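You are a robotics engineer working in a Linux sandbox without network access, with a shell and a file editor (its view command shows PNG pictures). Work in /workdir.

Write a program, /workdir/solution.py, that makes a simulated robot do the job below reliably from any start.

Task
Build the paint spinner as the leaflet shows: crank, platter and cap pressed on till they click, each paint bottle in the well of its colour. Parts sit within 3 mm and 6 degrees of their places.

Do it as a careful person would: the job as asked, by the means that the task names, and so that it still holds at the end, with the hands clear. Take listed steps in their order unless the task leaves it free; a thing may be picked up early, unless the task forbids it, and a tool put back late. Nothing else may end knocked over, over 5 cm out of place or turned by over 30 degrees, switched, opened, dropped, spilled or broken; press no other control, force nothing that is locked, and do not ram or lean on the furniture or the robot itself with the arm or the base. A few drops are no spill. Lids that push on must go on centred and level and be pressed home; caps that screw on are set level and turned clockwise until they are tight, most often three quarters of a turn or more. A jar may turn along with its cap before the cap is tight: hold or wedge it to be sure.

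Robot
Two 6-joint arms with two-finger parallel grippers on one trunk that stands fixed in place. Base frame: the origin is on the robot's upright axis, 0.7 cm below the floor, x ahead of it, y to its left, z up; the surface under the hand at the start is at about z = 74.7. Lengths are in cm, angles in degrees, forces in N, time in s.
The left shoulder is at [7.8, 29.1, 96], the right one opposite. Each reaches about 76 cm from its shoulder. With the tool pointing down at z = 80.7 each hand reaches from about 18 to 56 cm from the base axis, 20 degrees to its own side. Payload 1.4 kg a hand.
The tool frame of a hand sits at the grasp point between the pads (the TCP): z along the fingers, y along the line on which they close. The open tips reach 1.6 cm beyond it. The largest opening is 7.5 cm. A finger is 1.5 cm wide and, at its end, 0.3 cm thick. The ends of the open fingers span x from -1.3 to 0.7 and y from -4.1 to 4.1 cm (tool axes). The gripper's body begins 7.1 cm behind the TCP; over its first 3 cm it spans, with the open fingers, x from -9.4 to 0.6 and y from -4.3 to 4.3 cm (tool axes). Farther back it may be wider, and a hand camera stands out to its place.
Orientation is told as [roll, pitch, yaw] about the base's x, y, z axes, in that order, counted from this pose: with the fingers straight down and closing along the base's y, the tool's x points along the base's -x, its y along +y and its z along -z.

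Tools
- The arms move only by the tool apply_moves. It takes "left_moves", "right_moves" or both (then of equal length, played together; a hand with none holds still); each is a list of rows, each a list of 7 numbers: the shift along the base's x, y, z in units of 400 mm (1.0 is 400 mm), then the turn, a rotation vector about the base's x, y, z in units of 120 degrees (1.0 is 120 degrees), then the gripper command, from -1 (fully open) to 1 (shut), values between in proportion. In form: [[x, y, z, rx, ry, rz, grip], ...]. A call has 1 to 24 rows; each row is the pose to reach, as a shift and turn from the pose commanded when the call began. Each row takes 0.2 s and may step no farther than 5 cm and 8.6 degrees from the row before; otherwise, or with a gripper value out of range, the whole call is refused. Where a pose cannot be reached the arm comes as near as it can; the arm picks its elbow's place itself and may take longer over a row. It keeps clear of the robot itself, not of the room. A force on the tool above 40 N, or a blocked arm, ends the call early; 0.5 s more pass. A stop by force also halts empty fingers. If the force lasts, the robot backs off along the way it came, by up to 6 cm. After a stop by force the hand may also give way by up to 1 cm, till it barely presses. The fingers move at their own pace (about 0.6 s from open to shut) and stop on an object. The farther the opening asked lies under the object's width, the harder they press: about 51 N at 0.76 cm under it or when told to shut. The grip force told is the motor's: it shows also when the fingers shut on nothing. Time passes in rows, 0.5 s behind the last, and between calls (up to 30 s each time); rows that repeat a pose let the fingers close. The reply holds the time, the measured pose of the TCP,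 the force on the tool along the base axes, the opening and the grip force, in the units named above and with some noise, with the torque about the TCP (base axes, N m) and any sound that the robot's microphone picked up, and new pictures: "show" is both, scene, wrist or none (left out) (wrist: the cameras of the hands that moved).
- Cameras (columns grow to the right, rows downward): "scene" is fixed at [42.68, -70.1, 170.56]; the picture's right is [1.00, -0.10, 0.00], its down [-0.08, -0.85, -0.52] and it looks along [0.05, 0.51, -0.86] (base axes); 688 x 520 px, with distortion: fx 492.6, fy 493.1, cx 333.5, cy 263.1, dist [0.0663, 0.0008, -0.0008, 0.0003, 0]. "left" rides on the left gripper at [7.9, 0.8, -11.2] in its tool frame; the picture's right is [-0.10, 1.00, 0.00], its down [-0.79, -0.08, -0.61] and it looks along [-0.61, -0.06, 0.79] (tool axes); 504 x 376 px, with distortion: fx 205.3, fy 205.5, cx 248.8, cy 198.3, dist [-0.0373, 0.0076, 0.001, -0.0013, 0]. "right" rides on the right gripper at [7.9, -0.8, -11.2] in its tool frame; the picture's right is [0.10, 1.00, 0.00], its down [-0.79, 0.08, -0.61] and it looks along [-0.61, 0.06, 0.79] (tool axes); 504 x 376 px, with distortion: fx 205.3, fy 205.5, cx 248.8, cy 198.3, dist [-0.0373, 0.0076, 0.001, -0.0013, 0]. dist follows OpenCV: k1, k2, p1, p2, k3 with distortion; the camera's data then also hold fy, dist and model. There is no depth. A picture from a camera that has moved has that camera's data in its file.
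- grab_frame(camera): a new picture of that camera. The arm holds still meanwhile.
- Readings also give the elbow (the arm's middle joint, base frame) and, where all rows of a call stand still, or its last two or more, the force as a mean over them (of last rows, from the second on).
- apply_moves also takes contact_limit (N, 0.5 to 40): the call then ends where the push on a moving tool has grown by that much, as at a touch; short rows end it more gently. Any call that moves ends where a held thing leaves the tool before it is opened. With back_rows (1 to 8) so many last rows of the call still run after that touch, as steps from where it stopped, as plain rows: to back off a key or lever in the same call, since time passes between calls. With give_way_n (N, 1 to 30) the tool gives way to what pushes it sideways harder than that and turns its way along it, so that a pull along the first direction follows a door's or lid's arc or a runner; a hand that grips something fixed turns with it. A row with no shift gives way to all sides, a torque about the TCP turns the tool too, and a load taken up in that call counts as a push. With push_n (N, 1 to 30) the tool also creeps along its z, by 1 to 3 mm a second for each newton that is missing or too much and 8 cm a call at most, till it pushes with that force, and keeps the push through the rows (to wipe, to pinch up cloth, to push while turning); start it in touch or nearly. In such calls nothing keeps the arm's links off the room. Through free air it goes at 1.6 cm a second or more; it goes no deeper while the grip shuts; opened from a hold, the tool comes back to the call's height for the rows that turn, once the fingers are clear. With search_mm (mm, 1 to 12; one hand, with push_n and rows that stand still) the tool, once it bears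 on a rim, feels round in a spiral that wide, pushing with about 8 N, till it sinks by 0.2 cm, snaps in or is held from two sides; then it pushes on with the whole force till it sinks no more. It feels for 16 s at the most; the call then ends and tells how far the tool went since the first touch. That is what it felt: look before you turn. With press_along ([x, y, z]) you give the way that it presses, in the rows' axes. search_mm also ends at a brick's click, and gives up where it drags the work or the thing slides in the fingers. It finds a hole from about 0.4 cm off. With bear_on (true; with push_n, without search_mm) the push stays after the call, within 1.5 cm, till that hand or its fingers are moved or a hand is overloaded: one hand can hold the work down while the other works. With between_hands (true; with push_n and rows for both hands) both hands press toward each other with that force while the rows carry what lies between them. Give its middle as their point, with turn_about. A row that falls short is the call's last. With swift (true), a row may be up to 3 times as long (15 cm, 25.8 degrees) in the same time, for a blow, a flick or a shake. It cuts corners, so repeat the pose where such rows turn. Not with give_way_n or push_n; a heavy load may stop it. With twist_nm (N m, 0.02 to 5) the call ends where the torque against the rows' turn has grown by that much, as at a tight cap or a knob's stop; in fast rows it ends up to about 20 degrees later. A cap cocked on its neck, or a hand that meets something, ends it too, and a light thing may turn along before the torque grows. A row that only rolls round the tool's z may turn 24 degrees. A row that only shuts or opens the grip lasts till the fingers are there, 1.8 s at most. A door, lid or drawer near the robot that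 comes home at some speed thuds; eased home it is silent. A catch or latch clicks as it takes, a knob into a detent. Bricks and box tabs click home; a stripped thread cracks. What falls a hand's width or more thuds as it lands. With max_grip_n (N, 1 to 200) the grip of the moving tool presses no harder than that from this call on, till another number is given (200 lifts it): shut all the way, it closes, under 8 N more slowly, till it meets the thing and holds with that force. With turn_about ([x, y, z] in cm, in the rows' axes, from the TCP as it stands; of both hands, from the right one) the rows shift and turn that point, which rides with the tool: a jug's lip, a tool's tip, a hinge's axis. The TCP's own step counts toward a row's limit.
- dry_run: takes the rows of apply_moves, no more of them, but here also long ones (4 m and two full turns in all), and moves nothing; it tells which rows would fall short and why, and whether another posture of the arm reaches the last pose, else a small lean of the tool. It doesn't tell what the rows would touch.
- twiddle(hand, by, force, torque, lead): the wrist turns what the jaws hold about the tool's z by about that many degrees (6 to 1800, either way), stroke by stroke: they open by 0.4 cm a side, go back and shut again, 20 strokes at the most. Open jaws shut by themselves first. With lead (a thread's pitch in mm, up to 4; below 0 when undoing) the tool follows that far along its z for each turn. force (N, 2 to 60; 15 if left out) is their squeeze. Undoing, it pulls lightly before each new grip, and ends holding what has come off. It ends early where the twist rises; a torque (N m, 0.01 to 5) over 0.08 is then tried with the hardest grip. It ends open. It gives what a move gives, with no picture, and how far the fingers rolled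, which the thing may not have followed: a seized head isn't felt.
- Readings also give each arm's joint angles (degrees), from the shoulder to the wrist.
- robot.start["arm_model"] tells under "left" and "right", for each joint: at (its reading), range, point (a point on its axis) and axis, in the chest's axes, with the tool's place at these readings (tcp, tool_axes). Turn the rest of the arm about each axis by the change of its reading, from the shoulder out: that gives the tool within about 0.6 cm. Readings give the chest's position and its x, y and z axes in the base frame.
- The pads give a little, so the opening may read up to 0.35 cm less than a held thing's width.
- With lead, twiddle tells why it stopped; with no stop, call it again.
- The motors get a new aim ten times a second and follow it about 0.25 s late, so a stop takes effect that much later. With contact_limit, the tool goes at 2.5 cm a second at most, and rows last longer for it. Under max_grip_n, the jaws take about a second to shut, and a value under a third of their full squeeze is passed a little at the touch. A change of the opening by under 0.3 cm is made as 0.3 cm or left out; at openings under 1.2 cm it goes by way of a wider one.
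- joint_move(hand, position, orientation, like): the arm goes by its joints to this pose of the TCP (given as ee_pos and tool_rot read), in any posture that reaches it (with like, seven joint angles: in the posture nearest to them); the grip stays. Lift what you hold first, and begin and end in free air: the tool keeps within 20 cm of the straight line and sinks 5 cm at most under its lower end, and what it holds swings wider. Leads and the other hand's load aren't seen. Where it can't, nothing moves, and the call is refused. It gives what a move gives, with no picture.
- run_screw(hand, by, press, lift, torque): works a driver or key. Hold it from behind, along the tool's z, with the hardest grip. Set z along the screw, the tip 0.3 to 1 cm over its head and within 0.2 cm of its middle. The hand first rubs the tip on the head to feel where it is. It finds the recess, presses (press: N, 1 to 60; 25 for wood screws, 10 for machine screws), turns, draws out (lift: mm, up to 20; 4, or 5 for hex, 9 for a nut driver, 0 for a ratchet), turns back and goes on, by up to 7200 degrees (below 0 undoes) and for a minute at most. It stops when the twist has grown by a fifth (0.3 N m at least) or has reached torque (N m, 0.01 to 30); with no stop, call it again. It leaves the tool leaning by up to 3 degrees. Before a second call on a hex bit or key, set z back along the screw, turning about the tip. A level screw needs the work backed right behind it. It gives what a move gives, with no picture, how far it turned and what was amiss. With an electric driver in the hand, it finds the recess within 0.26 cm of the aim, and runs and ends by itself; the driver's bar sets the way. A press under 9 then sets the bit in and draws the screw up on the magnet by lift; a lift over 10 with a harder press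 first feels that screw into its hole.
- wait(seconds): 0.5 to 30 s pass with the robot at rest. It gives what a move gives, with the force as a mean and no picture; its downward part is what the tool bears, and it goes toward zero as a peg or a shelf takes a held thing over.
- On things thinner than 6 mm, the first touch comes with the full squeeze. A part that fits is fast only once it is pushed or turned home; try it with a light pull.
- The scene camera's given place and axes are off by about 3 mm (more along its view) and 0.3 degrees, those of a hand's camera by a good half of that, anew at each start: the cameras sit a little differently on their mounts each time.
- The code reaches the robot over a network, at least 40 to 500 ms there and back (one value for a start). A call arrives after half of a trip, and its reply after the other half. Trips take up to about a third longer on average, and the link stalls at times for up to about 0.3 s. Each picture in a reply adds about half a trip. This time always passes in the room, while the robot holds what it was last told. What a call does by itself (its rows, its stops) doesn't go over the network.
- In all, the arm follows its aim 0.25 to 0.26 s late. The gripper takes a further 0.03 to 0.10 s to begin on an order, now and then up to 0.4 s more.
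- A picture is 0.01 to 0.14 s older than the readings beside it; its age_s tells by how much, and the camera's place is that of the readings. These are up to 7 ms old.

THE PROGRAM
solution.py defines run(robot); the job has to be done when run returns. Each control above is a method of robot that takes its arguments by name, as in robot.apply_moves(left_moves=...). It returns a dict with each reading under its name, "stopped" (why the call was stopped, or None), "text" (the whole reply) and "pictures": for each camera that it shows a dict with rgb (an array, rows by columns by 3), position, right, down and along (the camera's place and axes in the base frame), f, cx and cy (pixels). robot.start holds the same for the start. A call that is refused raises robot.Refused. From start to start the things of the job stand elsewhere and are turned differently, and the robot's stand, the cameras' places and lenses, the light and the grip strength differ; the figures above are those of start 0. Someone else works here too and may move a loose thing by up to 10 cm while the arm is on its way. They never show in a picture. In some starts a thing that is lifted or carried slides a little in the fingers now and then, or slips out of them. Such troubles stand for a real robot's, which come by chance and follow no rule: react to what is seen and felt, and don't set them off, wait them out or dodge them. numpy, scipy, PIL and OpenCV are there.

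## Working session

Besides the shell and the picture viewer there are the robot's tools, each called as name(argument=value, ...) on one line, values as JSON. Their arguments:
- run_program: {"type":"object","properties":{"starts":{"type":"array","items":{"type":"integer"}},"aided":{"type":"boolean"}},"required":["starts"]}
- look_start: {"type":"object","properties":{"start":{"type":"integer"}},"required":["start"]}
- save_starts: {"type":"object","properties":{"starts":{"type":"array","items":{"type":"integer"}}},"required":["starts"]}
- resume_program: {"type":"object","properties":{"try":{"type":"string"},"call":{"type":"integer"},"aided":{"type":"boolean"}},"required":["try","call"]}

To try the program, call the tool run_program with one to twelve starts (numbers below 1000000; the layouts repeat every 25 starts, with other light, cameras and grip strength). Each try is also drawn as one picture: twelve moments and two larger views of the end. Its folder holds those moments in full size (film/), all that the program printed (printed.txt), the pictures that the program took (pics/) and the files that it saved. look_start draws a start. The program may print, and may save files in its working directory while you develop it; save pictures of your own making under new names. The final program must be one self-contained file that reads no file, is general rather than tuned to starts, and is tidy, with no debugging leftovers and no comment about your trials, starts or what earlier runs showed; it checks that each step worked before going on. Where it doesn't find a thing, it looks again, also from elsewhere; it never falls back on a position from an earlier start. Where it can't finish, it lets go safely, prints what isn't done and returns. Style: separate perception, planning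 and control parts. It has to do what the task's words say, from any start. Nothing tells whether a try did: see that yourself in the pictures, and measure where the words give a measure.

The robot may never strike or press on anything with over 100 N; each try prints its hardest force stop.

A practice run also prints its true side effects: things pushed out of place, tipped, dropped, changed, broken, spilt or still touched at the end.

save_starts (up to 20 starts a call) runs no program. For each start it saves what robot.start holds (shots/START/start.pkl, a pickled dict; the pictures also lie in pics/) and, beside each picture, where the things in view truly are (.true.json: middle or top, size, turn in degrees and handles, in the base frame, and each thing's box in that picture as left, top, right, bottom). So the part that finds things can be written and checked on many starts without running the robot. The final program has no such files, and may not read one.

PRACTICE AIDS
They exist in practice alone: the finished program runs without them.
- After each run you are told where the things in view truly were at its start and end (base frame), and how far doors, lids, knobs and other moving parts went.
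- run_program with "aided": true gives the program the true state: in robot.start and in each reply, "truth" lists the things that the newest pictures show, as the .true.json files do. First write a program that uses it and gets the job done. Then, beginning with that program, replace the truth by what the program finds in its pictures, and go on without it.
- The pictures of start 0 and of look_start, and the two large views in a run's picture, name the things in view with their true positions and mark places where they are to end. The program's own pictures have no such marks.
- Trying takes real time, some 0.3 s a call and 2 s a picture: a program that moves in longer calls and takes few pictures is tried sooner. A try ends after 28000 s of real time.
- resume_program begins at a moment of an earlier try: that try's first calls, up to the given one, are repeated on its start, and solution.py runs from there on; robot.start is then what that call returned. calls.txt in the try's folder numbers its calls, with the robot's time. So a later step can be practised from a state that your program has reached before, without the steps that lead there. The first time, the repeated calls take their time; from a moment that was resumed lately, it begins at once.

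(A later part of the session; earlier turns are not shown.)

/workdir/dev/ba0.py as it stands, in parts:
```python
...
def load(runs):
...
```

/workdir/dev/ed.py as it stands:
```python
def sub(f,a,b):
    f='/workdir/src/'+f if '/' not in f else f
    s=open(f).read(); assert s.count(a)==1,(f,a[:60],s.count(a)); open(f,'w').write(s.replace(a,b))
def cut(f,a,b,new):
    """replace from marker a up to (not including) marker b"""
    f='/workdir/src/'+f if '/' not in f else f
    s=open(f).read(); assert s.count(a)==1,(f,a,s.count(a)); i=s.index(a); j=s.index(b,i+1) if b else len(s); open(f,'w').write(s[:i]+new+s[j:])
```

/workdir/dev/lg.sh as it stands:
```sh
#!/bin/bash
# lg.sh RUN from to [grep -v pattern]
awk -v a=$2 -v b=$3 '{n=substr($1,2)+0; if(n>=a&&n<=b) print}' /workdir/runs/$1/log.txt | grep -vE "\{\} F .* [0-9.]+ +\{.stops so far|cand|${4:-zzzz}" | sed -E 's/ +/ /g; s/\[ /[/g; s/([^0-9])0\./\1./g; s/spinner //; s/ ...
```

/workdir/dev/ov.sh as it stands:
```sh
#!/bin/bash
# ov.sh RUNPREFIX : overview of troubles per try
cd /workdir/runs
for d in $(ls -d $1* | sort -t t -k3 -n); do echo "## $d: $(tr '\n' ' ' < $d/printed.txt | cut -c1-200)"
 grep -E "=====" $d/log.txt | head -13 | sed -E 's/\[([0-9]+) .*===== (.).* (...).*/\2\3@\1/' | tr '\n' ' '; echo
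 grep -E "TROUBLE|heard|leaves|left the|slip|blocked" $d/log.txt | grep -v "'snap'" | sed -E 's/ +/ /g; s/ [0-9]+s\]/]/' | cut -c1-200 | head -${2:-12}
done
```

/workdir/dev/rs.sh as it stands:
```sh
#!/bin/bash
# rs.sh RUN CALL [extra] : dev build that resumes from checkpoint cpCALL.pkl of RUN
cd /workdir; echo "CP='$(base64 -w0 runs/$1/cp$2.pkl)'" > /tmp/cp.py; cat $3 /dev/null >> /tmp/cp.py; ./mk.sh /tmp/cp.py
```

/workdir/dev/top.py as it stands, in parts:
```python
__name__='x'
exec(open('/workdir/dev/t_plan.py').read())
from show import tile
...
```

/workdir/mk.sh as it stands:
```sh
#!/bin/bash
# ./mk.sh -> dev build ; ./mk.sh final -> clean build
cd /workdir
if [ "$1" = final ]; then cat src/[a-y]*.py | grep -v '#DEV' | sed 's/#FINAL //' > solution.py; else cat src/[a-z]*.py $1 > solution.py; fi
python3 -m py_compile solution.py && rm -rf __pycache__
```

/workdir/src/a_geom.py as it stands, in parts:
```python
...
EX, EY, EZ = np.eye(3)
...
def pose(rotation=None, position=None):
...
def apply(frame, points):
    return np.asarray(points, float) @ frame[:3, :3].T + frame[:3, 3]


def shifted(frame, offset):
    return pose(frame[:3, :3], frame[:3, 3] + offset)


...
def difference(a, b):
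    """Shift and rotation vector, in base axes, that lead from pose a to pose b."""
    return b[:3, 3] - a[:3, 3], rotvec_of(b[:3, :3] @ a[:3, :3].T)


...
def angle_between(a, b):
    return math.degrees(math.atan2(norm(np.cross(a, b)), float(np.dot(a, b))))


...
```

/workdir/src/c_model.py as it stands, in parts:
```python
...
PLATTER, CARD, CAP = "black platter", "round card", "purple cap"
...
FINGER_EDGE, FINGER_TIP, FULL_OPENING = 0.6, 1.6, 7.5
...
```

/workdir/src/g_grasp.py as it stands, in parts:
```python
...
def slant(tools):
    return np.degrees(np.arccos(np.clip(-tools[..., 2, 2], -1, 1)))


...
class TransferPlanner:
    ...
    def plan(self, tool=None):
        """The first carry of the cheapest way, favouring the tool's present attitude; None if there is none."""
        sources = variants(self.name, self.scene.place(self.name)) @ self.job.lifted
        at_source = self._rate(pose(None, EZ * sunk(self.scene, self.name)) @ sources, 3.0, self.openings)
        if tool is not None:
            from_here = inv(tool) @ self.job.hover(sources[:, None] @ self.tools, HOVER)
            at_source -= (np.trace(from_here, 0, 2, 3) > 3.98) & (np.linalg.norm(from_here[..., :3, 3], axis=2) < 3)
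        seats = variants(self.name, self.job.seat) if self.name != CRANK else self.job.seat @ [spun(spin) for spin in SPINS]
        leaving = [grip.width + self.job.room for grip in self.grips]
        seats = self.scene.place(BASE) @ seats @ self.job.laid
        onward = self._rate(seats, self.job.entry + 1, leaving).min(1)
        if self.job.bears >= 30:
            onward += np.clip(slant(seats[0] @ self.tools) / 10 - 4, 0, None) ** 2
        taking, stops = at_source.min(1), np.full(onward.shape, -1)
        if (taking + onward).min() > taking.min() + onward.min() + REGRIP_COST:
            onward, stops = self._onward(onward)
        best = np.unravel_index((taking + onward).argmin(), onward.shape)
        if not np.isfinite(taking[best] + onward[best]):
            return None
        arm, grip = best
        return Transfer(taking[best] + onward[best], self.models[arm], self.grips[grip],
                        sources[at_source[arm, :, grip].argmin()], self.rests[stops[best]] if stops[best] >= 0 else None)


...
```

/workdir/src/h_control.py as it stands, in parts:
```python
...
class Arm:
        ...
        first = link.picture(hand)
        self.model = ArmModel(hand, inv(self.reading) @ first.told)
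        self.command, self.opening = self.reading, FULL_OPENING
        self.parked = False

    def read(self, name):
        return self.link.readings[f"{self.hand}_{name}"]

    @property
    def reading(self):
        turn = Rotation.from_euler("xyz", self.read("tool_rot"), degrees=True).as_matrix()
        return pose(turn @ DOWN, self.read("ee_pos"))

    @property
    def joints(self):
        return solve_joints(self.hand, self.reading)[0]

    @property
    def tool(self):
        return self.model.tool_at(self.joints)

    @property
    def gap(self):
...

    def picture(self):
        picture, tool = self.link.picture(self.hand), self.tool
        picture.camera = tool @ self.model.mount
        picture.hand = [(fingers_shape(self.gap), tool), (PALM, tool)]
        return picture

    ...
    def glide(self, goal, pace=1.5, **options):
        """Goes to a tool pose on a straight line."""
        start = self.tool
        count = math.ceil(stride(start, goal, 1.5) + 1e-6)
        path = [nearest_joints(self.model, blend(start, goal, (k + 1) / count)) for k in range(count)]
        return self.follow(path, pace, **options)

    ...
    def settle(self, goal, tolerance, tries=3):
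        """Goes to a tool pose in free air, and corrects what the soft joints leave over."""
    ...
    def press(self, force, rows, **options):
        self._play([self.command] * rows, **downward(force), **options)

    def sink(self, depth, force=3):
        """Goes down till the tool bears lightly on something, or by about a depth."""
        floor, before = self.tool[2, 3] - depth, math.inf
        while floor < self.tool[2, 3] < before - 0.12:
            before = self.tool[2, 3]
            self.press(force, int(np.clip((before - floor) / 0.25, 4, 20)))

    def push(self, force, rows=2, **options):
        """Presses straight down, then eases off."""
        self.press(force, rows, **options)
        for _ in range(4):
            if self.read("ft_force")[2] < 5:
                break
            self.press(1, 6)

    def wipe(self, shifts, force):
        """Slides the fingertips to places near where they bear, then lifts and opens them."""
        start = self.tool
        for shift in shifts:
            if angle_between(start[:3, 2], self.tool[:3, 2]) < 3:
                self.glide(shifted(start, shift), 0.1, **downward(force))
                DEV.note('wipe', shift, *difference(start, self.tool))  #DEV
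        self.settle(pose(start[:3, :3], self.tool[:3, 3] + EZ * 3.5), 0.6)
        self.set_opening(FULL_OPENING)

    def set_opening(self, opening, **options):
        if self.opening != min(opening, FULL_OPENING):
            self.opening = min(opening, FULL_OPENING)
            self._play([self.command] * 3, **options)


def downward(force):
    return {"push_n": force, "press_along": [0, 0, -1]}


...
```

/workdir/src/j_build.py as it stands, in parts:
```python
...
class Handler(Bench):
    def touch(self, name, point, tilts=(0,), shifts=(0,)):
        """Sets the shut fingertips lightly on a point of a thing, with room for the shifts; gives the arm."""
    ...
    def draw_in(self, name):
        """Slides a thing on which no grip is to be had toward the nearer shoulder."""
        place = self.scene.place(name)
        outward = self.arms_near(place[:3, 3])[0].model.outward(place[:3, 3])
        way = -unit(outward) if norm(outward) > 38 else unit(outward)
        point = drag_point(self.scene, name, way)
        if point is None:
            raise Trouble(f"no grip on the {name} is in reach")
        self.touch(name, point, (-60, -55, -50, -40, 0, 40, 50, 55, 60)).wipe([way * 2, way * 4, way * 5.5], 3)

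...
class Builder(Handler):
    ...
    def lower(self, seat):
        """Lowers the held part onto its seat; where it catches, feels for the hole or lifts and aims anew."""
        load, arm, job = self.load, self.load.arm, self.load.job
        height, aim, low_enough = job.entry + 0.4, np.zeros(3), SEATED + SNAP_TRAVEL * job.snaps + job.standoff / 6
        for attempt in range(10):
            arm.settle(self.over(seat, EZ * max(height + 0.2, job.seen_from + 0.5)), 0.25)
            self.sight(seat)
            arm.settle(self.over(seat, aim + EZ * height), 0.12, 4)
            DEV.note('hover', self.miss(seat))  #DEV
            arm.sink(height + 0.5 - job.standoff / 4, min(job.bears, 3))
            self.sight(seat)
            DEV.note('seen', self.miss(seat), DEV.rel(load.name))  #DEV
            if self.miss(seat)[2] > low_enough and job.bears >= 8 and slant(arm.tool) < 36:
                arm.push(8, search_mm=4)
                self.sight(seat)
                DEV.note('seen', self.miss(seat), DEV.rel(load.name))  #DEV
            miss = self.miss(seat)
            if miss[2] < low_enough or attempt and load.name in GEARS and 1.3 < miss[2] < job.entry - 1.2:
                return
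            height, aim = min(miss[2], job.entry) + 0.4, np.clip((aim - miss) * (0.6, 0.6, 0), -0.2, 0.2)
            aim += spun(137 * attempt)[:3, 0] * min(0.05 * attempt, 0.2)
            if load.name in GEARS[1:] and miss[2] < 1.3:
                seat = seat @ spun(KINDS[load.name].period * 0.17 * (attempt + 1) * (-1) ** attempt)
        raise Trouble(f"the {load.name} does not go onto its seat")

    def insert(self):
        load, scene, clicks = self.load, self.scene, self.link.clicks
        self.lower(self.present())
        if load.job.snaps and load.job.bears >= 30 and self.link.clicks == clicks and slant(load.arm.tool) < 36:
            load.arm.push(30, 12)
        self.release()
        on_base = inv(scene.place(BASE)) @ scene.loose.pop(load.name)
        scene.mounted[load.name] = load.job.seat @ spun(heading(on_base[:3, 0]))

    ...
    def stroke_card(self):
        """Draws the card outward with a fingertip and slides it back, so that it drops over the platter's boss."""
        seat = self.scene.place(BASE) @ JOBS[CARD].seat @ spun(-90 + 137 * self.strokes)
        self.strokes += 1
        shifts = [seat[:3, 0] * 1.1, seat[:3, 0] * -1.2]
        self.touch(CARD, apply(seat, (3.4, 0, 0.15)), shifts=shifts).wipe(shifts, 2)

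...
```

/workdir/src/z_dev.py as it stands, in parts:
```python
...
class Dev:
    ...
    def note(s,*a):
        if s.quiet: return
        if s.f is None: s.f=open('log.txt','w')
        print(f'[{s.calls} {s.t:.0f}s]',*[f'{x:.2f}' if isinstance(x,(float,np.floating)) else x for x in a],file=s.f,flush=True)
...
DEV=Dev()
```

```bash
cd /workdir && cat > /tmp/e.py <<'EOF'
import sys; sys.path.insert(0,'/workdir/dev')
from ed import sub,cut
cut('h_control.py','    def sink(self','    def push(self','''    def sink(self, depth, force=3):
        """Goes down till the tool bears lightly on something or the wrist gives, or by about a depth."""
        start, most_rows = self.tool, 4
        floor, before = start[2, 3] - depth, math.inf
        while floor < self.tool[2, 3] < before - 0.12 and angle_between(start[:3, 2], self.tool[:3, 2]) < 2.5:
            before = self.tool[2, 3]
            self.press(force, int(np.clip((before - floor) / 0.25, 4, most_rows)))
            most_rows = 6 if self.springy else 20

''')
cut('h_control.py','    def wipe(self','    def set_opening','''    def wipe(self, shifts):
        """Slides the fingertips to places near where they bear, then lifts and opens them."""
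        start, springy = self.tool, self.springy
        for shift in shifts:
            if angle_between(start[:3, 2], self.tool[:3, 2]) > 6:
                break
            if springy:
                self.glide(shifted(start, shift - EZ * 0.3), 0.3)
            else:
                self.glide(shifted(start, shift), 0.1, **downward(2))
            DEV.note('wipe', shift, *difference(start, self.tool))  #DEV
        self.settle(pose(start[:3, :3], self.tool[:3, 3] + EZ * 3.5), 0.6)
        self.set_opening(FULL_OPENING)

''')
sub('h_control.py','''    def picture(self):
        picture, tool''','''    @property
    def springy(self):
        """A hand that slants gives way at the wrist as soon as it presses down."""
        return slant(self.tool) > 33

    def picture(self):
        picture, tool''')
sub('j_build.py','job.bears >= 8 and slant(arm.tool) < 36','job.bears >= 8 and not arm.springy')
sub('j_build.py','and slant(load.arm.tool) < 36','and not load.arm.springy')
sub('j_build.py','.wipe([way * 2, way * 4, way * 5.5], 3)','.wipe([way * 3, way * 7])')
sub('j_build.py','.wipe(shifts, 2)','.wipe(shifts)')
sub('g_grasp.py','np.clip(slant(seats[0] @ self.tools) / 10 - 4, 0, None) ** 2','np.clip((slant(seats[0] @ self.tools) - 38) / 7, 0, None) ** 2')
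EOF
python3 /tmp/e.py && dev/rs.sh 017_start6 75
```

```text
(no output)
```

resume_program(try="017_start6", call=75, aided=true)

```text
start 6: the program ran to its end; ended at 956 s after 452 calls; force stops 0; side effects: none; picture: runs/024_start6/film.png
truly, at the start (base frame, cm): spinner base middle [48.6, -1.5, 76.3], turned -91.0 degrees; red gear middle [28.6, -34.3, 76.8], turned -129.0 degrees; yellow gear middle [77.0, -34.6, 74.6], turned 60.0 degrees; blue gear middle [53.2, -39.6, 76.9], turned -91.0 degrees; gear bridge middle [44.3, -31.9, 76.1], turned -91.0 degrees; splash guard middle [63.0, 42.4, 76.3], turned -136.0 degrees; round card middle [42.9, 25.7, 76.3], turned -91.0 degrees; red paint bottle middle [30.7, -12.7, 77.4], turned -41.0 degrees; yellow paint bottle middle [55.0, -54.5, 77.4], turned 77.0 degrees; blue paint bottle middle [62.2, -12.8, 77.4], turned 179.0 degrees; orange crank middle [58.5, -22.5, 74.8], turned -164.0 degrees; black platter middle [55.9, 25.5, 75.8], turned -91.0 degrees; purple cap middle [36.4, 7.0, 74.6], turned 30.0 degrees; gear board middle [44.8, -31.9, 74.3], turned -91.0 degrees; bowl board middle [49.0, 32.4, 75.2], turned -91.0 degrees
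truly, at the end (base frame, cm): spinner base middle [48.6, -1.5, 76.3], turned -91.0 degrees; yellow gear middle [51.2, -0.1, 76.7], turned 94.0 degrees; blue gear middle [51.0, -7.0, 78.2], turned -40.0 degrees; gear bridge middle [51.1, -2.3, 79.1], turned -91.0 degrees; splash guard middle [51.2, 4.5, 81.1], turned -161.0 degrees; round card middle [51.2, 4.5, 82.4], turned -107.0 degrees; red paint bottle middle [42.4, -2.4, 79.4], turned -40.0 degrees; yellow paint bottle middle [42.4, -7.4, 79.4], turned 169.0 degrees; blue paint bottle middle [42.1, -12.3, 79.4], turned -180.0 degrees; orange crank middle [51.0, -8.3, 82.0], turned -92.0 degrees; black platter middle [51.3, 4.4, 82.5], turned -97.0 degrees; purple cap middle [51.3, 4.4, 83.9], turned 17.0 degrees; gear board middle [44.8, -31.9, 74.3], turned -91.0 degrees
The paint spinner is built.
```

```bash
cd /workdir && dev/ov.sh 024; grep -E "touch|wipe|seen \[|plan |heard|ON BASE" runs/024_start6/log.txt | sed -E 's/ +/ /g; s/ [0-9]+s\]/]/; s/([^0-9])0\./\1./g' | awk '{k=$2$3$4; if(k!=p||$2!="plan")print; p=k}' | cut -c1-130
```

```text
## 024_start6: The paint spinner is built. 
ygea@77 bgea@124 gbri@157 ocra@204 sgua@282 bpla@312 rcar@342 pcap@418 bbot@448 ybot@471 rbot@497 ocra@521 pcap@522 
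[79] touch yellow gear right 50.18 (array([ -9.91, 76.9 , 53.19, -2.69, 9.18, -77.3 ]), np.float64(14.598422771517432))
[90] wipe [-2.99 .21 . ] [-2.54 .27 .02] [ .11 -2.88 -.29]
[91] wipe [-6.98 .48 . ] [-6.48 .58 -.01] [ .02 -2.99 -.47]
[96] plan yellow gear right 2.14 slant 39.44 [-3. 73. 46. 18. . 3.] [. . 2.05] 3.53 None
[121] seen [-.06 .06 .02] T [-. .06 . ] tilt 0 yaw -158
[124] ON BASE [-.05 .04 -. ] .34 157.19 T [-. .06 . ] tilt 0 yaw -158
[124] plan blue gear right .01 slant 7.45 [-11. 57. 66. 46. -2. 6.] [. . 2.6] 3.56 None
[154] seen [-.04 .06 -.07] T [ .06 -.02 . ] tilt 0 yaw 38
[157] ON BASE [-.05 .06 -.12] .70 149.53 T [-.04 -.02 . ] tilt 0 yaw 38
[157] plan gear bridge right .86 slant 20.59 [ -4. 39. 102. 41. 19. 95.] [-1. . .28] 6.76 None
[182] seen [.09 .1 1.35] T [.04 .1 1.22] tilt 1 yaw 0
[191] seen [.06 .12 1.38] T [.04 .1 1.32] tilt 0 yaw 0
[201] seen [-. .05 .09] T [-.05 -.01 .02] tilt 0 yaw 0
[204] ON BASE [. .02 .16] .22 -.08 T [-.05 -.01 .02] tilt 0 yaw 0
[204] plan orange crank right 5.94 slant 2.75 [15. 69. 48. 63. -2. 91.] [2.92 . 3.3 ] 3.20 [36.04 -7.71 74.71]
[246] seen [-.04 .09 .07] T [-1.23 -.55 .15] tilt 0 yaw -154
[250] ON BASE [.03 .02 .09] .53 -156.22 T [-1.13 -.54 .15] tilt 0 yaw -154
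[253] ON BASE [-. -.04 .13] .69 -154.00 T [-1.13 -.54 .15] tilt 0 yaw -154
[261] ON BASE [-.03 . .06] .16 -4.10 T [ 1.36 -.1 .15] tilt 0 yaw -5
[269] ON BASE [-.03 -.01 .02] .39 -.52 T [ 1.36 -.1 .15] tilt 0 yaw -1
[269] touch orange crank right 15.00 (array([28.25, 51.51, 61.57, 48.68, -.82, 1.65]), np.float64(24.158720022867403))
[278] . r 14 [. . .] {'push_n': 30} F [-4.1, -1.9, 29.0] gap .00 41.00 {'heard': 'snap'}
[282] ON BASE [-.03 -. -.07] .28 -.52 T [ 1.26 -. .05] tilt 0 yaw -1
[282] plan splash guard left .30 slant 21.34 [ 6. 63. 55. 39. -5. -17.] [ . -6.7 3. ] 2.10 None
[309] seen [ .02 -. .04] T [ .06 -.02 .05] tilt 0 yaw -75
[312] ON BASE [. .02 .01] .50 56.13 T [.05 .08 .05] tilt 0 yaw -75
[312] plan black platter left .07 slant 15.43 [-4. 54. 71. 38. -3. 2.] [. . 2.9] 2.96 None
[337] seen [-.02 -.07 .21] T [.05 .08 .25] tilt 0 yaw -19
[338] . l 12 [. . .] {'push_n': 30} F [-5.4, 3.3, 28.6] gap 1.05 55.80 {'heard': 'snap'}
[342] plan round card left 10.88 slant 72.53 [ 29. 50. 150. -74. -63. 56.] [4.2 . .07] 5.45 None
[374] seen [-.01 .03 -.15] T [-.05 .37 -.45] tilt 11 yaw -29
[385] ON BASE [ .24 -.25 .2 ] 1.06 -61.57 T [ .36 -.12 .05] tilt 1 yaw -28
[385] touch round card left 15.00 (array([-30.62, 47.97, 66.73, 48.38, -2.39, 1.56]), np.float64(28.23129474367708))
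[395] wipe [-1.1 .02 . ] [-.38 -.18 .03] [-.25 -1.24 -.4 ]
[396] wipe [ 1.2 -.02 -. ] [. .15 .01] [-.08 1.07 .15]
[401] ON BASE [ .16 -.14 .22] 1.49 -60.72 T [ .16 -.02 .05] tilt 1 yaw -26
[401] touch round card right 30.00 (array([34.82, 53.57, 59.09, 34.21, 1.41, 4.41]), np.float64(22.491318853340275))
[412] wipe [ .79 -.76 -. ] [ .41 -.46 -.04] [1.41 .1 .27]
[413] wipe [-.87 .83 . ] [ .13 .37 -.04] [ .96 -2.58 -.1 ]
[418] ON BASE [-.05 -.12 .09] .70 -59.88 T [-.04 -.03 .05] tilt 0 yaw -16
[418] plan purple cap left .17 slant 19.17 [-37. 32. 119. 9. 3. 20.] [. . 1.4] 4.36 None
[443] seen [ .02 -.01 .2 ] T [.05 .18 .1 ] tilt 1 yaw 108
[444] . l 12 [. . .] {'push_n': 30} F [-8.4, 4.4, 28.7] gap 2.52 56.30 {'heard': 'snap'}
[448] ON BASE [-.02 -.12 .14] .65 60.24 T [.05 .08 . ] tilt 0 yaw 108
[448] plan blue paint bottle right .50 slant 30.06 [18. 60. 61. 26. 2. 6.] [. . 4.4] 4.82 None
[468] seen [-.15 .19 -.14] T [-.09 -.11 . ] tilt 1 yaw -89
[471] ON BASE [-.03 -.02 -.09] 1.11 116.62 T [-.09 -.11 . ] tilt 0 yaw -89
[471] plan yellow paint bottle right .33 slant 24.32 [-27. 56. 67. 29. . 6.] [. . 4.4] 4.82 None
[494] seen [-.11 .08 -.06] T [.11 .01 . ] tilt 2 yaw -100
[497] ON BASE [-.12 .02 -.05] 1.07 158.79 T [.01 .1 . ] tilt 0 yaw -100
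[497] plan red paint bottle right .41 slant 25.00 [ 35. 10. 144. -1. 7. 17.] [. . 4.4] 4.82 None
[518] seen [-.05 .08 -.1 ] T [ .11 -.08 . ] tilt 1 yaw 51
[521] ON BASE [-.07 .02 -.15] 1.31 146.14 T [.01 .02 . ] tilt 0 yaw 51
[522] ON BASE [-.08 .18 -.13] 1.05 1.64 T [ 1.26 -. .05] tilt 0 yaw -1
[523] ON BASE [.07 .01 .06] 4.59 63.82 T [.05 .08 . ] tilt 0 yaw 108
[524] ON BASE [ .02 -.02 -.1 ] .36 115.33 T [-.09 -.11 . ] tilt 0 yaw -89
[525] ON BASE [-.02 .05 .01] .68 162.25 T [.01 .1 . ] tilt 0 yaw -100
[526] ON BASE [-.09 .02 -.21] 1.64 144.03 T [.01 .02 . ] tilt 0 yaw 51
```

```bash
cd /workdir && cat > /tmp/e.py <<'EOF'
import sys; sys.path.insert(0,'/workdir/dev')
from ed import sub,cut
cut('h_control.py','    def wipe(self','    def set_opening','''    def wipe(self, strokes):
        """Slides the fingertips to and fro where they bear, then lifts and opens them."""
        start, springy = self.tool, self.springy
        for stroke in strokes:
            if angle_between(start[:3, 2], self.tool[:3, 2]) > 6:
                break
            goal = pose(start[:3, :3], self.tool[:3, 3] + stroke)
            if springy:
                self.glide(shifted(goal, -EZ * 0.3), 0.3)
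            else:
                self.glide(goal, 0.12, **downward(2))
            DEV.note('wipe', stroke, *difference(start, self.tool))  #DEV
        self.settle(pose(start[:3, :3], self.tool[:3, 3] + EZ * 3.5), 0.6)
        self.set_opening(FULL_OPENING)

''')
sub('j_build.py','.wipe([way * 3, way * 7])','.wipe([way * 3.5] * 2)')
sub('j_build.py','''        shifts = [seat[:3, 0] * 1.1, seat[:3, 0] * -1.2]
        self.touch(CARD, apply(seat, (3.4, 0, 0.15)), shifts=shifts).wipe(shifts)''','''        strokes = np.outer((1.2, -2.5), seat[:3, 0])
        self.touch(CARD, apply(seat, (3.5, 0, 0.15)), shifts=strokes.cumsum(0)).wipe(strokes)''')
EOF
python3 /tmp/e.py && ./mk.sh && cat > dev/sm.sh <<'EOF'
#!/bin/bash
# sm.sh RUNPREFIX : per part: calls, (slant)miss heights
cd /workdir/runs
for d in $(ls -d $1* | sort -t t -k3 -n); do echo -n "# $d "; grep -E "plan |seen \[|=====|touch " $d/log.txt | awk '/=====/{if(++k<=12) printf "; %s%s@%s", substr($4,1,1),substr($NF,1,3), substr($1,2)} / touch /{printf " t"} / plan /{for(i=1;i<=NF;i++) if($i=="slant") s=$(i+1); if($NF!="None"&&!v){printf " v"; v=1}; if($NF=="None")v=0} /seen \[/{match($0,/seen \[[^]]*\]/); x=substr($0,RSTART+6,RLENGTH-7); n=split(x,a," "); if(a[3]>0.45) printf " %.1f", a[3]}'; echo; done
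EOF
chmod +x dev/sm.sh
```

```text
(no output)
```

run_program(starts=[0,7,9,13,15,20], aided=true)

```text
start 0: the program ran to its end; ended at 895 s after 521 calls; force stops 0; side effects: none; picture: runs/025_start0/film.png
truly, at the start (base frame, cm): spinner base middle [52.5, 5.3, 77.7], turned -89.0 degrees; red gear middle [77.7, -26.5, 78.0], turned -136.0 degrees; yellow gear middle [42.6, -51.5, 76.0], turned 65.0 degrees; blue gear middle [74.0, -40.8, 77.6], turned 41.0 degrees; gear bridge middle [48.7, -24.8, 77.6], turned -84.0 degrees; splash guard middle [45.7, 44.9, 77.8], turned -84.0 degrees; round card middle [35.0, 31.0, 77.8], turned -84.0 degrees; red paint bottle middle [42.3, -23.8, 79.7], turned -173.0 degrees; yellow paint bottle middle [59.8, -27.0, 79.7], turned 23.0 degrees; blue paint bottle middle [36.4, 4.9, 78.9], turned 145.0 degrees; orange crank middle [34.3, -27.0, 76.0], turned 83.0 degrees; black platter middle [50.8, 30.5, 77.3], turned 77.0 degrees; purple cap middle [32.0, 15.5, 76.0], turned 120.0 degrees; bowl board middle [40.2, 38.4, 76.7], turned -84.0 degrees; gear board middle [49.2, -24.8, 75.8], turned -84.0 degrees
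truly, at the end (base frame, cm): spinner base middle [52.6, 5.3, 77.7], turned -89.0 degrees; yellow gear middle [55.0, 6.8, 78.1], turned 93.0 degrees; blue gear middle [55.2, -0.1, 79.7], turned 119.0 degrees; gear bridge middle [55.1, 4.5, 80.6], turned -89.0 degrees; splash guard middle [54.9, 11.3, 82.6], turned -138.0 degrees; round card middle [55.0, 11.4, 83.9], turned -137.0 degrees; red paint bottle middle [46.4, 4.2, 80.9], turned -126.0 degrees; yellow paint bottle middle [46.5, -0.9, 80.9], turned 74.0 degrees; blue paint bottle middle [46.6, -5.8, 80.9], turned 123.0 degrees; orange crank middle [55.1, -1.4, 83.5], turned -92.0 degrees; black platter middle [54.9, 11.4, 84.0], turned 58.0 degrees; purple cap middle [54.9, 11.4, 85.4], turned 140.0 degrees; bowl board middle [40.2, 38.4, 76.7], turned -84.0 degrees
The paint spinner is built.

start 7: the program ran to its end; ended at 1051 s after 584 calls; force stops 0; side effects: none; picture: runs/025_start7/film.png
truly, at the start (base frame, cm): spinner base middle [47.2, 11.7, 77.6], turned -99.0 degrees; red gear middle [60.5, 1.4, 77.9], turned 165.0 degrees; yellow gear middle [31.6, 11.7, 75.9], turned -160.0 degrees; blue gear middle [42.6, -41.8, 77.5], turned -39.0 degrees; gear bridge middle [40.5, -18.4, 77.5], turned -96.0 degrees; splash guard middle [55.6, 58.5, 77.5], turned -110.0 degrees; round card middle [38.0, 40.6, 77.7], turned -105.0 degrees; red paint bottle middle [27.0, -21.1, 79.6], turned 169.0 degrees; yellow paint bottle middle [50.1, -22.4, 79.6], turned 115.0 degrees; blue paint bottle middle [69.1, -33.6, 78.8], turned 161.0 degrees; orange crank middle [47.6, -11.1, 76.4], turned 63.0 degrees; black platter middle [56.5, 35.8, 77.2], turned -58.0 degrees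; purple cap middle [31.7, 52.6, 76.4], turned -52.0 degrees; bowl board middle [45.5, 45.7, 76.6], turned -105.0 degrees; gear board middle [41.0, -18.5, 75.7], turned -96.0 degrees
truly, at the end (base frame, cm): spinner base middle [47.2, 11.7, 77.6], turned -99.0 degrees; yellow gear middle [49.9, 12.7, 78.0], turned 164.0 degrees; blue gear middle [48.9, 5.9, 79.6], turned 33.0 degrees; gear bridge middle [49.6, 10.4, 80.5], turned -99.0 degrees; splash guard middle [50.6, 17.1, 82.5], turned -135.0 degrees; round card middle [50.6, 17.2, 83.8], turned -152.0 degrees; red paint bottle middle [41.0, 11.6, 80.8], turned 146.0 degrees; yellow paint bottle middle [40.2, 6.6, 80.8], turned 160.0 degrees; blue paint bottle middle [39.5, 1.7, 80.8], turned -148.0 degrees; orange crank middle [48.6, 4.6, 83.4], turned -101.0 degrees; black platter middle [50.6, 17.2, 83.9], turned -72.0 degrees; purple cap middle [50.6, 17.2, 85.3], turned 146.0 degrees; bowl board middle [47.2, 44.9, 76.6], turned -106.0 degrees
The paint spinner is built.

start 9: the program ran to its end; ended at 916 s after 523 calls; force stops 0; side effects: none; picture: runs/025_start9/film.png
truly, at the start (base frame, cm): spinner base middle [51.3, 15.5, 77.7], turned -89.0 degrees; red gear middle [70.9, 3.3, 77.9], turned -57.0 degrees; yellow gear middle [57.8, -40.5, 76.0], turned -65.0 degrees; blue gear middle [64.2, -26.7, 78.3], turned -138.0 degrees; gear bridge middle [52.0, -15.2, 77.5], turned -84.0 degrees; splash guard middle [51.1, 59.8, 77.7], turned -158.0 degrees; round card middle [42.3, 43.0, 77.7], turned -92.0 degrees; red paint bottle middle [32.8, -16.0, 78.8], turned -126.0 degrees; yellow paint bottle middle [37.3, 0.4, 78.8], turned 98.0 degrees; blue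 paint bottle middle [35.6, -25.6, 78.8], turned 34.0 degrees; orange crank middle [41.1, -10.8, 76.4], turned -9.0 degrees; black platter middle [55.3, 42.6, 77.2], turned -92.0 degrees; purple cap middle [30.5, 29.0, 76.0], turned -98.0 degrees; bowl board middle [48.5, 49.6, 76.6], turned -92.0 degrees; gear board middle [52.5, -15.2, 75.7], turned -84.0 degrees
truly, at the end (base frame, cm): spinner base middle [51.3, 15.5, 77.7], turned -89.0 degrees; yellow gear middle [53.7, 17.0, 78.1], turned -70.0 degrees; blue gear middle [53.9, 10.1, 79.6], turned -63.0 degrees; gear bridge middle [53.7, 14.8, 80.5], turned -89.0 degrees; splash guard middle [53.6, 21.7, 82.5], turned 164.0 degrees; round card middle [53.7, 21.6, 83.8], turned -106.0 degrees; red paint bottle middle [45.1, 14.4, 80.8], turned -168.0 degrees; yellow paint bottle middle [45.1, 9.5, 80.8], turned 66.0 degrees; blue paint bottle middle [45.3, 4.4, 80.8], turned 64.0 degrees; orange crank middle [53.9, 8.8, 83.4], turned -90.0 degrees; black platter middle [53.7, 21.6, 83.9], turned -117.0 degrees; purple cap middle [53.7, 21.6, 85.3], turned -77.0 degrees; bowl board middle [48.5, 49.6, 76.6], turned -92.0 degrees
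The paint spinner is built.

start 13: the program ran to its end; ended at 974 s after 528 calls; force stops 0; side effects: none; picture: runs/025_start13/film.png
truly, at the start (base frame, cm): spinner base middle [49.0, -4.3, 76.3], turned -89.0 degrees; red gear middle [76.3, -30.8, 76.5], turned -124.0 degrees; yellow gear middle [48.2, -60.7, 74.6], turned 136.0 degrees; blue gear middle [53.9, -42.3, 76.9], turned -93.0 degrees; gear bridge middle [45.2, -34.4, 76.1], turned -93.0 degrees; splash guard middle [52.7, 41.2, 76.3], turned -160.0 degrees; round card middle [44.0, 20.3, 76.3], turned -83.0 degrees; red paint bottle middle [70.5, -45.0, 77.4], turned -160.0 degrees; yellow paint bottle middle [66.2, -24.9, 74.7], turned 89.0 degrees; blue paint bottle middle [58.3, -32.0, 78.2], turned -176.0 degrees; orange crank middle [36.3, -34.1, 75.0], turned 126.0 degrees; black platter middle [62.5, 17.5, 75.8], turned -98.0 degrees; purple cap middle [35.2, 30.6, 75.4], turned -143.0 degrees; bowl board middle [49.1, 27.8, 75.2], turned -83.0 degrees; gear board middle [45.7, -34.4, 74.4], turned -93.0 degrees
truly, at the end (base frame, cm): spinner base middle [49.0, -4.3, 76.3], turned -89.0 degrees; yellow gear middle [51.5, -2.8, 76.7], turned -111.0 degrees; blue gear middle [51.6, -9.7, 78.2], turned -43.0 degrees; gear bridge middle [51.5, -5.0, 79.1], turned -89.0 degrees; splash guard middle [51.4, 1.9, 81.1], turned 162.0 degrees; round card middle [51.3, 1.8, 82.5], turned -44.0 degrees; red paint bottle middle [42.9, -5.4, 79.4], turned -155.0 degrees; yellow paint bottle middle [42.9, -10.5, 79.4], turned -56.0 degrees; blue paint bottle middle [43.0, -15.4, 79.4], turned -159.0 degrees; orange crank middle [51.7, -11.0, 82.0], turned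 -88.0 degrees; black platter middle [51.3, 1.8, 82.5], turned -108.0 degrees; purple cap middle [51.3, 1.8, 83.9], turned -176.0 degrees; gear board middle [45.7, -34.5, 74.4], turned -93.0 degrees
The paint spinner is built.

start 15: the program ran to its end; ended at 1177 s after 573 calls; force stops 0; side effects: none; picture: runs/025_start15/film.png
truly, at the start (base frame, cm): spinner base middle [46.6, 5.6, 77.9], turned -93.0 degrees; red gear middle [30.8, -42.6, 76.1], turned -4.0 degrees; yellow gear middle [32.0, -25.9, 77.0], turned 45.0 degrees; blue gear middle [58.9, -15.7, 78.3], turned 86.0 degrees; gear bridge middle [41.7, -24.7, 77.8], turned -93.0 degrees; splash guard middle [58.7, 53.7, 77.9], turned 4.0 degrees; round card middle [40.8, 34.8, 78.0], turned -98.0 degrees; red paint bottle middle [71.4, -21.1, 79.1], turned 144.0 degrees; yellow paint bottle middle [49.3, -42.0, 79.1], turned 170.0 degrees; blue paint bottle middle [31.9, 2.4, 79.1], turned -102.0 degrees; orange crank middle [31.5, -12.6, 76.7], turned 40.0 degrees; black platter middle [53.7, 33.0, 77.5], turned -98.0 degrees; purple cap middle [43.5, 57.6, 76.1], turned -157.0 degrees; gear board middle [42.2, -24.7, 76.0], turned -93.0 degrees; bowl board middle [47.6, 40.7, 76.9], turned -98.0 degrees
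truly, at the end (base frame, cm): spinner base middle [46.6, 5.6, 77.9], turned -93.0 degrees; blue gear middle [48.9, 0.0, 79.9], turned 129.0 degrees; gear bridge middle [49.1, 4.7, 80.8], turned -93.0 degrees; splash guard middle [49.4, 11.5, 82.8], turned -79.0 degrees; round card middle [49.3, 11.5, 84.1], turned -171.0 degrees; red paint bottle middle [40.4, 4.9, 81.1], turned 126.0 degrees; yellow paint bottle middle [40.2, -0.1, 81.1], turned -126.0 degrees; blue paint bottle middle [39.9, -5.1, 81.1], turned -112.0 degrees; orange crank middle [48.8, -1.3, 83.7], turned -92.0 degrees; black platter middle [49.4, 11.5, 84.2], turned -122.0 degrees; purple cap middle [49.4, 11.5, 85.6], turned -68.0 degrees; bowl board middle [47.6, 40.7, 76.9], turned -98.0 degrees; gear board middle [42.2, -24.7, 76.0], turned -93.0 degrees
The paint spinner is built.

start 20: the program ran to its end; ended at 913 s after 621 calls; force stops 0; side effects: none; picture: runs/025_start20/film.png
truly, at the start (base frame, cm): spinner base middle [55.9, 11.1, 76.4], turned -91.0 degrees; red gear middle [45.8, -14.8, 77.4], turned 105.0 degrees; yellow gear middle [68.2, -20.1, 75.3], turned -158.0 degrees; blue gear middle [42.1, -33.8, 76.8], turned 72.0 degrees; gear bridge middle [52.8, -19.1, 76.2], turned -88.0 degrees; splash guard middle [64.0, 59.4, 76.3], turned -86.0 degrees; round card middle [45.5, 39.8, 76.4], turned -97.0 degrees; red paint bottle middle [72.9, -32.6, 74.8], turned 87.0 degrees; yellow paint bottle middle [34.6, -14.8, 74.8], turned 92.0 degrees; blue paint bottle middle [55.8, -37.5, 77.5], turned -170.0 degrees; orange crank middle [35.6, 0.2, 74.3], turned -157.0 degrees; black platter middle [63.1, 37.5, 75.9], turned 0.0 degrees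; purple cap middle [41.3, 14.7, 74.7], turned -26.0 degrees; gear board middle [53.3, -19.1, 74.4], turned -88.0 degrees; bowl board middle [52.3, 45.8, 75.3], turned -97.0 degrees
truly, at the end (base frame, cm): spinner base middle [55.9, 11.1, 76.4], turned -91.0 degrees; blue gear middle [58.3, 5.6, 78.3], turned -149.0 degrees; gear bridge middle [58.4, 10.2, 79.2], turned -91.0 degrees; splash guard middle [58.5, 17.0, 81.2], turned -161.0 degrees; round card middle [58.6, 17.0, 82.5], turned -142.0 degrees; red paint bottle middle [49.7, 10.3, 79.5], turned 66.0 degrees; yellow paint bottle middle [49.6, 5.3, 79.5], turned -179.0 degrees; blue paint bottle middle [49.5, 0.3, 79.5], turned -131.0 degrees; orange crank middle [58.3, 4.3, 82.1], turned -91.0 degrees; black platter middle [58.6, 17.0, 82.6], turned -28.0 degrees; purple cap middle [58.6, 17.0, 84.0], turned -8.0 degrees; bowl board middle [52.3, 45.8, 75.3], turned -97.0 degrees
The paint spinner is built.
```

```bash
cd /workdir; sed -i 's/^ grep -E "=====" .*$/ ..\/dev\/sm.sh $d | head -1 | cut -d" " -f3-/' dev/ov.sh; dev/ov.sh 025 8
```

```text
## 025_start0: The paint spinner is built. 
; rgea@46 v 2.0; ygea@90; bgea@119; gbri@149; ocra@180 v t; sgua@257; bpla@280; rcar@305 t t t; pcap@379; bbot@406; ybot@431; rbot@457
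[359] TROUBLE the round card is not where it was
## 025_start7: The paint spinner is built. 
; rgea@46; ygea@72; bgea@97; gbri@130 0.8; ocra@168 v t; sgua@264; bpla@291; rcar@319 t t; pcap@385 t v t; bbot@482; ybot@509; rbot@532
[417] TROUBLE the fingers did not close on the purple cap
## 025_start9: The paint spinner is built. 
; rgea@45 v; ygea@89 v; bgea@134; gbri@158; ocra@186 v t; sgua@265; bpla@293; rcar@326 t; pcap@395; bbot@423; ybot@448; rbot@477
[340] TROUBLE the round card is not seen in the hand
## 025_start13: The paint spinner is built. 
; rgea@46 v; ygea@90; bgea@119; gbri@147; ocra@173 v t; sgua@264; bpla@290; rcar@324 t t; pcap@386; bbot@417; ybot@440 v; rbot@489
## 025_start15: The paint spinner is built. 
; rgea@46 v; ygea@96; bgea@124; gbri@150; ocra@176 v t; sgua@262; bpla@289 1.3 1.3; rcar@326 t t t; pcap@406 v v 1.4 t; bbot@481; ybot@508; rbot@532
## 025_start20: The paint spinner is built. 
; rgea@46; ygea@73; bgea@107; gbri@130; ocra@159 t; sgua@227 1.4 1.5; bpla@311; rcar@341 t t t; pcap@411; bbot@435; ybot@466 v; rbot@511 t t v
[394] TROUBLE the round card is not where it was
```

```bash
cd /workdir && for s in 0 7 9 13 15 20; do echo "# $s"; awk '/===== round card/{p=1} /===== purple/{p=0} p' runs/025_start$s/log.txt | grep -E "touch|wipe|ON BASE|TROUBLE" | sed -E 's/ +/ /g; s/ [0-9]+s\]/]/; s/([^0-9])0\./\1./g; s/\(array.*//; s/round card //' | awk '/wipe/{sub(/^[^w]*wipe/,""); sub(/\[[^[]*$/,""); printf "%s;",$0; next} /touch/{printf "   %s %s",$3,$4; next} {print ""; printf "%s",$0}'; echo; done
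```

```text
# 0

[335] ON BASE [-.12 .1 .11] 2.73 -49.92 T [-.16 -.01 -.05] tilt 1 yaw -48   left 15.00 [-1.2 -.02 -. ] [-.19 -.14 -.03] ; [2.5 .05 .01] [ .23 .19 -.02] ;
[354] ON BASE [-.08 -.05 .3 ] 1.78 -51.15 T [-.16 -.11 -.05] tilt 1 yaw -48   right 45.00
[359] TROUBLE the is not where it was
[361] ON BASE [-. .04 .17] 2.39 -51.80 T [-.16 -.11 -.05] tilt 1 yaw -48   left 20.00 [-.11 1.2 -. ] [.13 .49 .04] ; [ .22 -2.49 . ] [ .29 -.64 .02] ;
[379] ON BASE [ .06 -.08 .22] .35 -51.90 T [ .04 -.12 -.05] tilt 0 yaw -53
# 7

[352] ON BASE [ .3 -.25 .2 ] .98 -57.73 T [ .28 -.29 -.05] tilt 1 yaw -55   left 10.00 [-1.18 .2 -. ] [-.23 -.01 .01] ; [ 2.46 -.42 .01] [.24 .07 .02] ;
[370] ON BASE [ .2 -.14 .2 ] 1.24 -54.94 T [ .25 -.09 -.05] tilt 1 yaw -53   left 15.00 [ .72 -.96 -. ] [ .2 -.43 -.04] ; [-1.5 2. .01] [-.04 .28 .11] ;
[385] ON BASE [-.04 -.07 .01] .14 -55.11 T [-.06 -.04 -.05] tilt 0 yaw -55
# 9

[340] TROUBLE the is not seen in the hand
[376] ON BASE [.03 .11 .27] 2.38 -121.14 T [-.06 .09 -.05] tilt 1 yaw -18   left 10.00 [-1.2 -.01 . ] [-.27 -.04 .03] ; [ 2.5 .02 -. ] [.41 .1 .05] ;
[395] ON BASE [.01 .03 .1 ] 1.18 -120.43 T [-.06 -.01 .05] tilt 0 yaw -17
# 13

[353] ON BASE [.18 .07 .25] 2.04 -140.77 T [.14 .08 .05] tilt 1 yaw 38   right 20.00 [-1.2 -.01 . ] [-.32 .27 .02] ; [ 2.5 .03 -. ] [.54 .09 .01] ;
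[370] ON BASE [.09 .14 .13] 1.41 -139.06 T [.14 .08 .05] tilt 1 yaw 37   right 25.00 [ .88 -.81 . ] [ .64 -.29 -.09] ; [-1.84 1.7 -.01] [-.02 .59 -.02] ;
[386] ON BASE [-.08 -.08 .03] .77 -138.43 T [-.06 -.11 .05] tilt 0 yaw 45
# 15

[354] ON BASE [ .14 -.21 .17] 1.34 -101.21 T [ .07 -.23 -.05] tilt 1 yaw -81   left 10.00 [-1.2 .04 . ] [-.36 -.07 .05] ; [ 2.5 -.08 -.01] [.31 .16 .01] ;
[373] ON BASE [ .04 -.05 .19] .88 -98.21 T [-.04 -.03 -.05] tilt 0 yaw -79   left 25.00 [ .85 -.85 -. ] [ .21 -.36 -.01] ; [-1.77 1.76 . ] [.07 .21 .04] ;
[390] ON BASE [-.05 -.14 .17] .85 -98.01 T [-.14 -.04 -.05] tilt 0 yaw -77   left 10.00 [-.04 1.2 -. ] [.08 .51 .02] ; [ .09 -2.5 . ] [ .07 -.49 .05] ;
[406] ON BASE [ .09 -.13 .21] .83 -98.98 T [ .06 -.03 -.05] tilt 0 yaw -78
# 20

[372] ON BASE [ .05 -.29 .21] 1.21 -86.36 T [ .06 -.22 -.05] tilt 1 yaw -49   left 20.00 [-1.2 .04 -. ] [-.24 -.08 -.02] ; [ 2.5 -.08 . ] [ .62 .1 -.01] ;
[392] ON BASE [ . -.03 .15] .97 -83.91 T [.05 .08 .05] tilt 0 yaw -47   left 40.00
[394] TROUBLE the is not where it was
[396] ON BASE [-. -.03 .11] 1.00 -84.59 T [.05 .08 .05] tilt 0 yaw -47   left 20.00 [-.05 1.2 . ] [.14 .68 .01] ; [ .1 -2.5 -.01] [ .25 -.48 .02] ;
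[411] ON BASE [ .07 -.06 .16] .76 -85.58 T [.05 .08 .05] tilt 0 yaw -52
```

```bash
cd /workdir && dev/lg.sh 025_start7 385 445 "held0|held3|held.05|push_n" 170 | grep -v "base base" | head -40
```

```text
[385] fit#149 track round card 1.00 46 err [.07 -.62 .58] tilt .3/0 yaw .0
[385] ON BASE [-.04 -.07 .01] .14 -55.11 T [-.06 -.04 -.05] tilt 0 yaw -55
[385] ===== purple cap
[385] plan purple cap left 7.84 slant 40.34 [61. 64. 72. 72. -25. 42.] [. . 1.4] 4.36 None
[387] fit#150 lost purple cap .49 150 err [.21 .33 2.33] tilt 75.0/24 yaw -.0
[387] fit#151 track bowl board .97 176 err [.17 -1.09 .32] tilt .9/0 yaw -1.4
[387] touch purple cap left 10.00 (array([41.28, 26.61, 115.84, 24.99, 2.76, 2.33]), np.float64(59.160605602338066))
[389] fit#152 lost purple cap .52 128 err [1.04 -.34 -.8 ] tilt 120.0/24 yaw -.0
[389] fit#153 track bowl board 1.00 143 err [.28 -.79 .05] tilt 1.1/0 yaw -1.4
[391] . l 3 [. . .] {'max_grip_n': 200} F [-1.3, -.5, -.5] gap .00 42.30 
[397] wipe [2.73 2.19 -. ] [2.03 .43 -.09] [-3.26 -.94 -.13]
[398] wipe [2.73 2.19 -. ] [4.71 1.75 -1.71] [-5.05 -2.74 .01]
[403] fit#154 track purple cap .80 105 err [.29 -.49 .29] tilt 53.4/93 yaw .0
[403] fit#155 track bowl board .99 171 err [.17 -.63 -.04] tilt 1.0/0 yaw -1.3
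[403] plan purple cap left .74 slant 33.40 [35. 22. 139. -13. 19. 29.] [. . 1.4] 4.36 None
[405] fit#156 track purple cap .75 150 err [.11 -1.33 .98] tilt 71.1/93 yaw -.0
[405] plan purple cap left 3.42 slant 32.11 [20. 26. 147. -18. 27. -112.] [. . 1.4] 4.36 None
[407] fit#157 track purple cap .67 150 err [.26 -.76 1.26] tilt 64.0/93 yaw .0
[407] fit#158 track bowl board .98 184 err [.16 -.65 .22] tilt 1.1/0 yaw -1.4
[407] plan purple cap left 1.46 slant 44.00 [28. 21. 143. -17. 36. 45.] [. . 1.4] 4.36 None
[410] fit#159 track purple cap .69 150 err [-.1 -2.15 1.49] tilt 71.0/93 yaw -.0
[410] plan purple cap left 2.12 slant 51.05 [21. 22. 146. -21. 46. 52.] [. . 1.4] 4.36 None
[415] . l 3 [. . .] {'max_grip_n': 200} F [.5, .6, -.9] gap .00 38.80 
[417] TROUBLE the fingers did not close on the purple cap
[419] plan purple cap left 11.86 slant 35.96 [56. 65. 69. 71. -22. 25.] [. . 1.4] 4.36 None
[422] fit#160 track purple cap 1.00 147 err [.25 -.63 .58] tilt 91.8/93 yaw .0
[422] fit#161 track bowl board .98 177 err [.02 -1.05 .25] tilt 1.0/0 yaw -1.6
[422] plan purple cap left 13.15 slant 10.16 [50. 35. 111. 27. -6. 42.] [. . 1.4] 4.36 [40.67 55.83 77.27]
[424] fit#162 track purple cap 1.00 149 err [.43 -.61 .63] tilt 91.4/93 yaw -.0
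[424] plan purple cap left 11.98 slant 10.09 [49. 35. 111. 27. -6. 41.] [. . 1.4] 4.36 [40.67 55.83 77.27]
[431] . l 3 [. . .] {'max_grip_n': 200} F [-1.0, -1.4, 3.2] gap 2.58 54.90 
[442] plan purple cap left 7.92 slant 39.08 [57. 70. 58. 70. -31. 60.] [. . 1.4] 4.36 None
[445] fit#164 track purple cap 1.00 147 err [.37 -.6 .63] tilt 94.9/95 yaw -.0
[445] fit#165 track bowl board 1.00 181 err [.07 -.73 .3 ] tilt .7/0 yaw -1.4
[445] plan purple cap left 7.12 slant 39.85 [58. 70. 58. 71. -31. 59.] [. . 1.4] 4.36 None
```

```bash
cd /workdir && dev/lg.sh 025_start9 326 342 "push_n" 170 | grep -v "base base" | head -40;  dev/lg.sh 025_start20 227 311 "push_n|fit#" 170 | head -40
```

```text
[326] ===== round card
[326] plan round card left 10.26 slant 72.16 [54. 45. 148. -68. -59. 60.] [4.2 . .07] 5.45 None
[329] fit#113 track round card .97 133 err [.05 -.39 .45] tilt 1.1/0 yaw -.0
[329] fit#114 track bowl board .99 177 err [.16 -.43 .46] tilt .8/0 yaw -.4
[329] plan round card left 9.27 slant 72.16 [54. 44. 147. -64. -60. 57.] [4.2 . .07] 5.45 None
[336] . l 3 [. . .] {'max_grip_n': 200} F [.0, .7, -.2] gap .05 54.20 
[338] fit#115 held.8 round card .61 77 err [-.16 .1 .6 ] tilt 18.4/17 yaw -.0
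[338] fit#116 held3.0 round card .34 111 err [-1.01 -2.43 .86] tilt 11.1/17 yaw .0
[340] fit#117 held.8 round card .20 86 err [-.28 -.44 .36] tilt 14.0/13 yaw -.0
[340] fit#118 held3.0 round card .44 27 err [.83 3.18 1.41] tilt 10.3/13 yaw -.0
[340] TROUBLE the round card is not seen in the hand
[227] ON BASE [-. -.04 -.01] .91 2.72 T [1.26 -. .05] tilt 0 yaw 2
[227] ===== splash guard
[227] plan splash guard left 1.63 slant 33.27 [31. 68. 49. 30. 11. 32.] [. 6.7 3. ] 2.10 None
[229] plan splash guard left .65 slant 35.01 [32. 66. 52. 26. 11. 29.] [. 6.7 3. ] 2.10 None
[237] . l 3 [. . .] {'max_grip_n': 200} F [3.3, 3.3, 4.2] gap .38 50.10 
[240] held change [.09 .06 -.67] [2.26 -.01 1.71]
[246] hover [-.04 -.04 3.6 ]
[250] seen [-.08 .02 1.41] T [.05 .28 .75] tilt 3 yaw -63
[257] hover [.05 .06 1.79]
[260] seen [.29 .25 1.53] T [.35 .48 .75] tilt 4 yaw -63
[267] hover [-.14 -.17 1.96]
[271] seen [-.17 -.07 .45] T [-.05 .07 -.15] tilt 3 yaw -63
[274] hover [-.07 -.14 .78]
[277] seen [-.13 .01 .36] T [-.05 .17 -.05] tilt 2 yaw -63
[284] hover [. -.09 .58]
[287] seen [-.04 .01 .28] T [.05 .08 .05] tilt 1 yaw -63
[293] hover [-.07 -.07 .61]
[296] seen [-.06 -.03 .38] T [.05 .08 -.05] tilt 1 yaw -63
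[304] hover [-.04 -.13 .79]
[307] seen [-.03 .02 .21] T [.15 .08 .05] tilt 0 yaw -63
[311] ON BASE [.01 .12 .02] .10 87.64 T [-.05 .07 .05] tilt 0 yaw -70
[311] ===== black platter
[311] plan black platter left .28 slant 24.25 [8. 65. 51. 37. -2. 1.] [. . 2.9] 2.96 None
```

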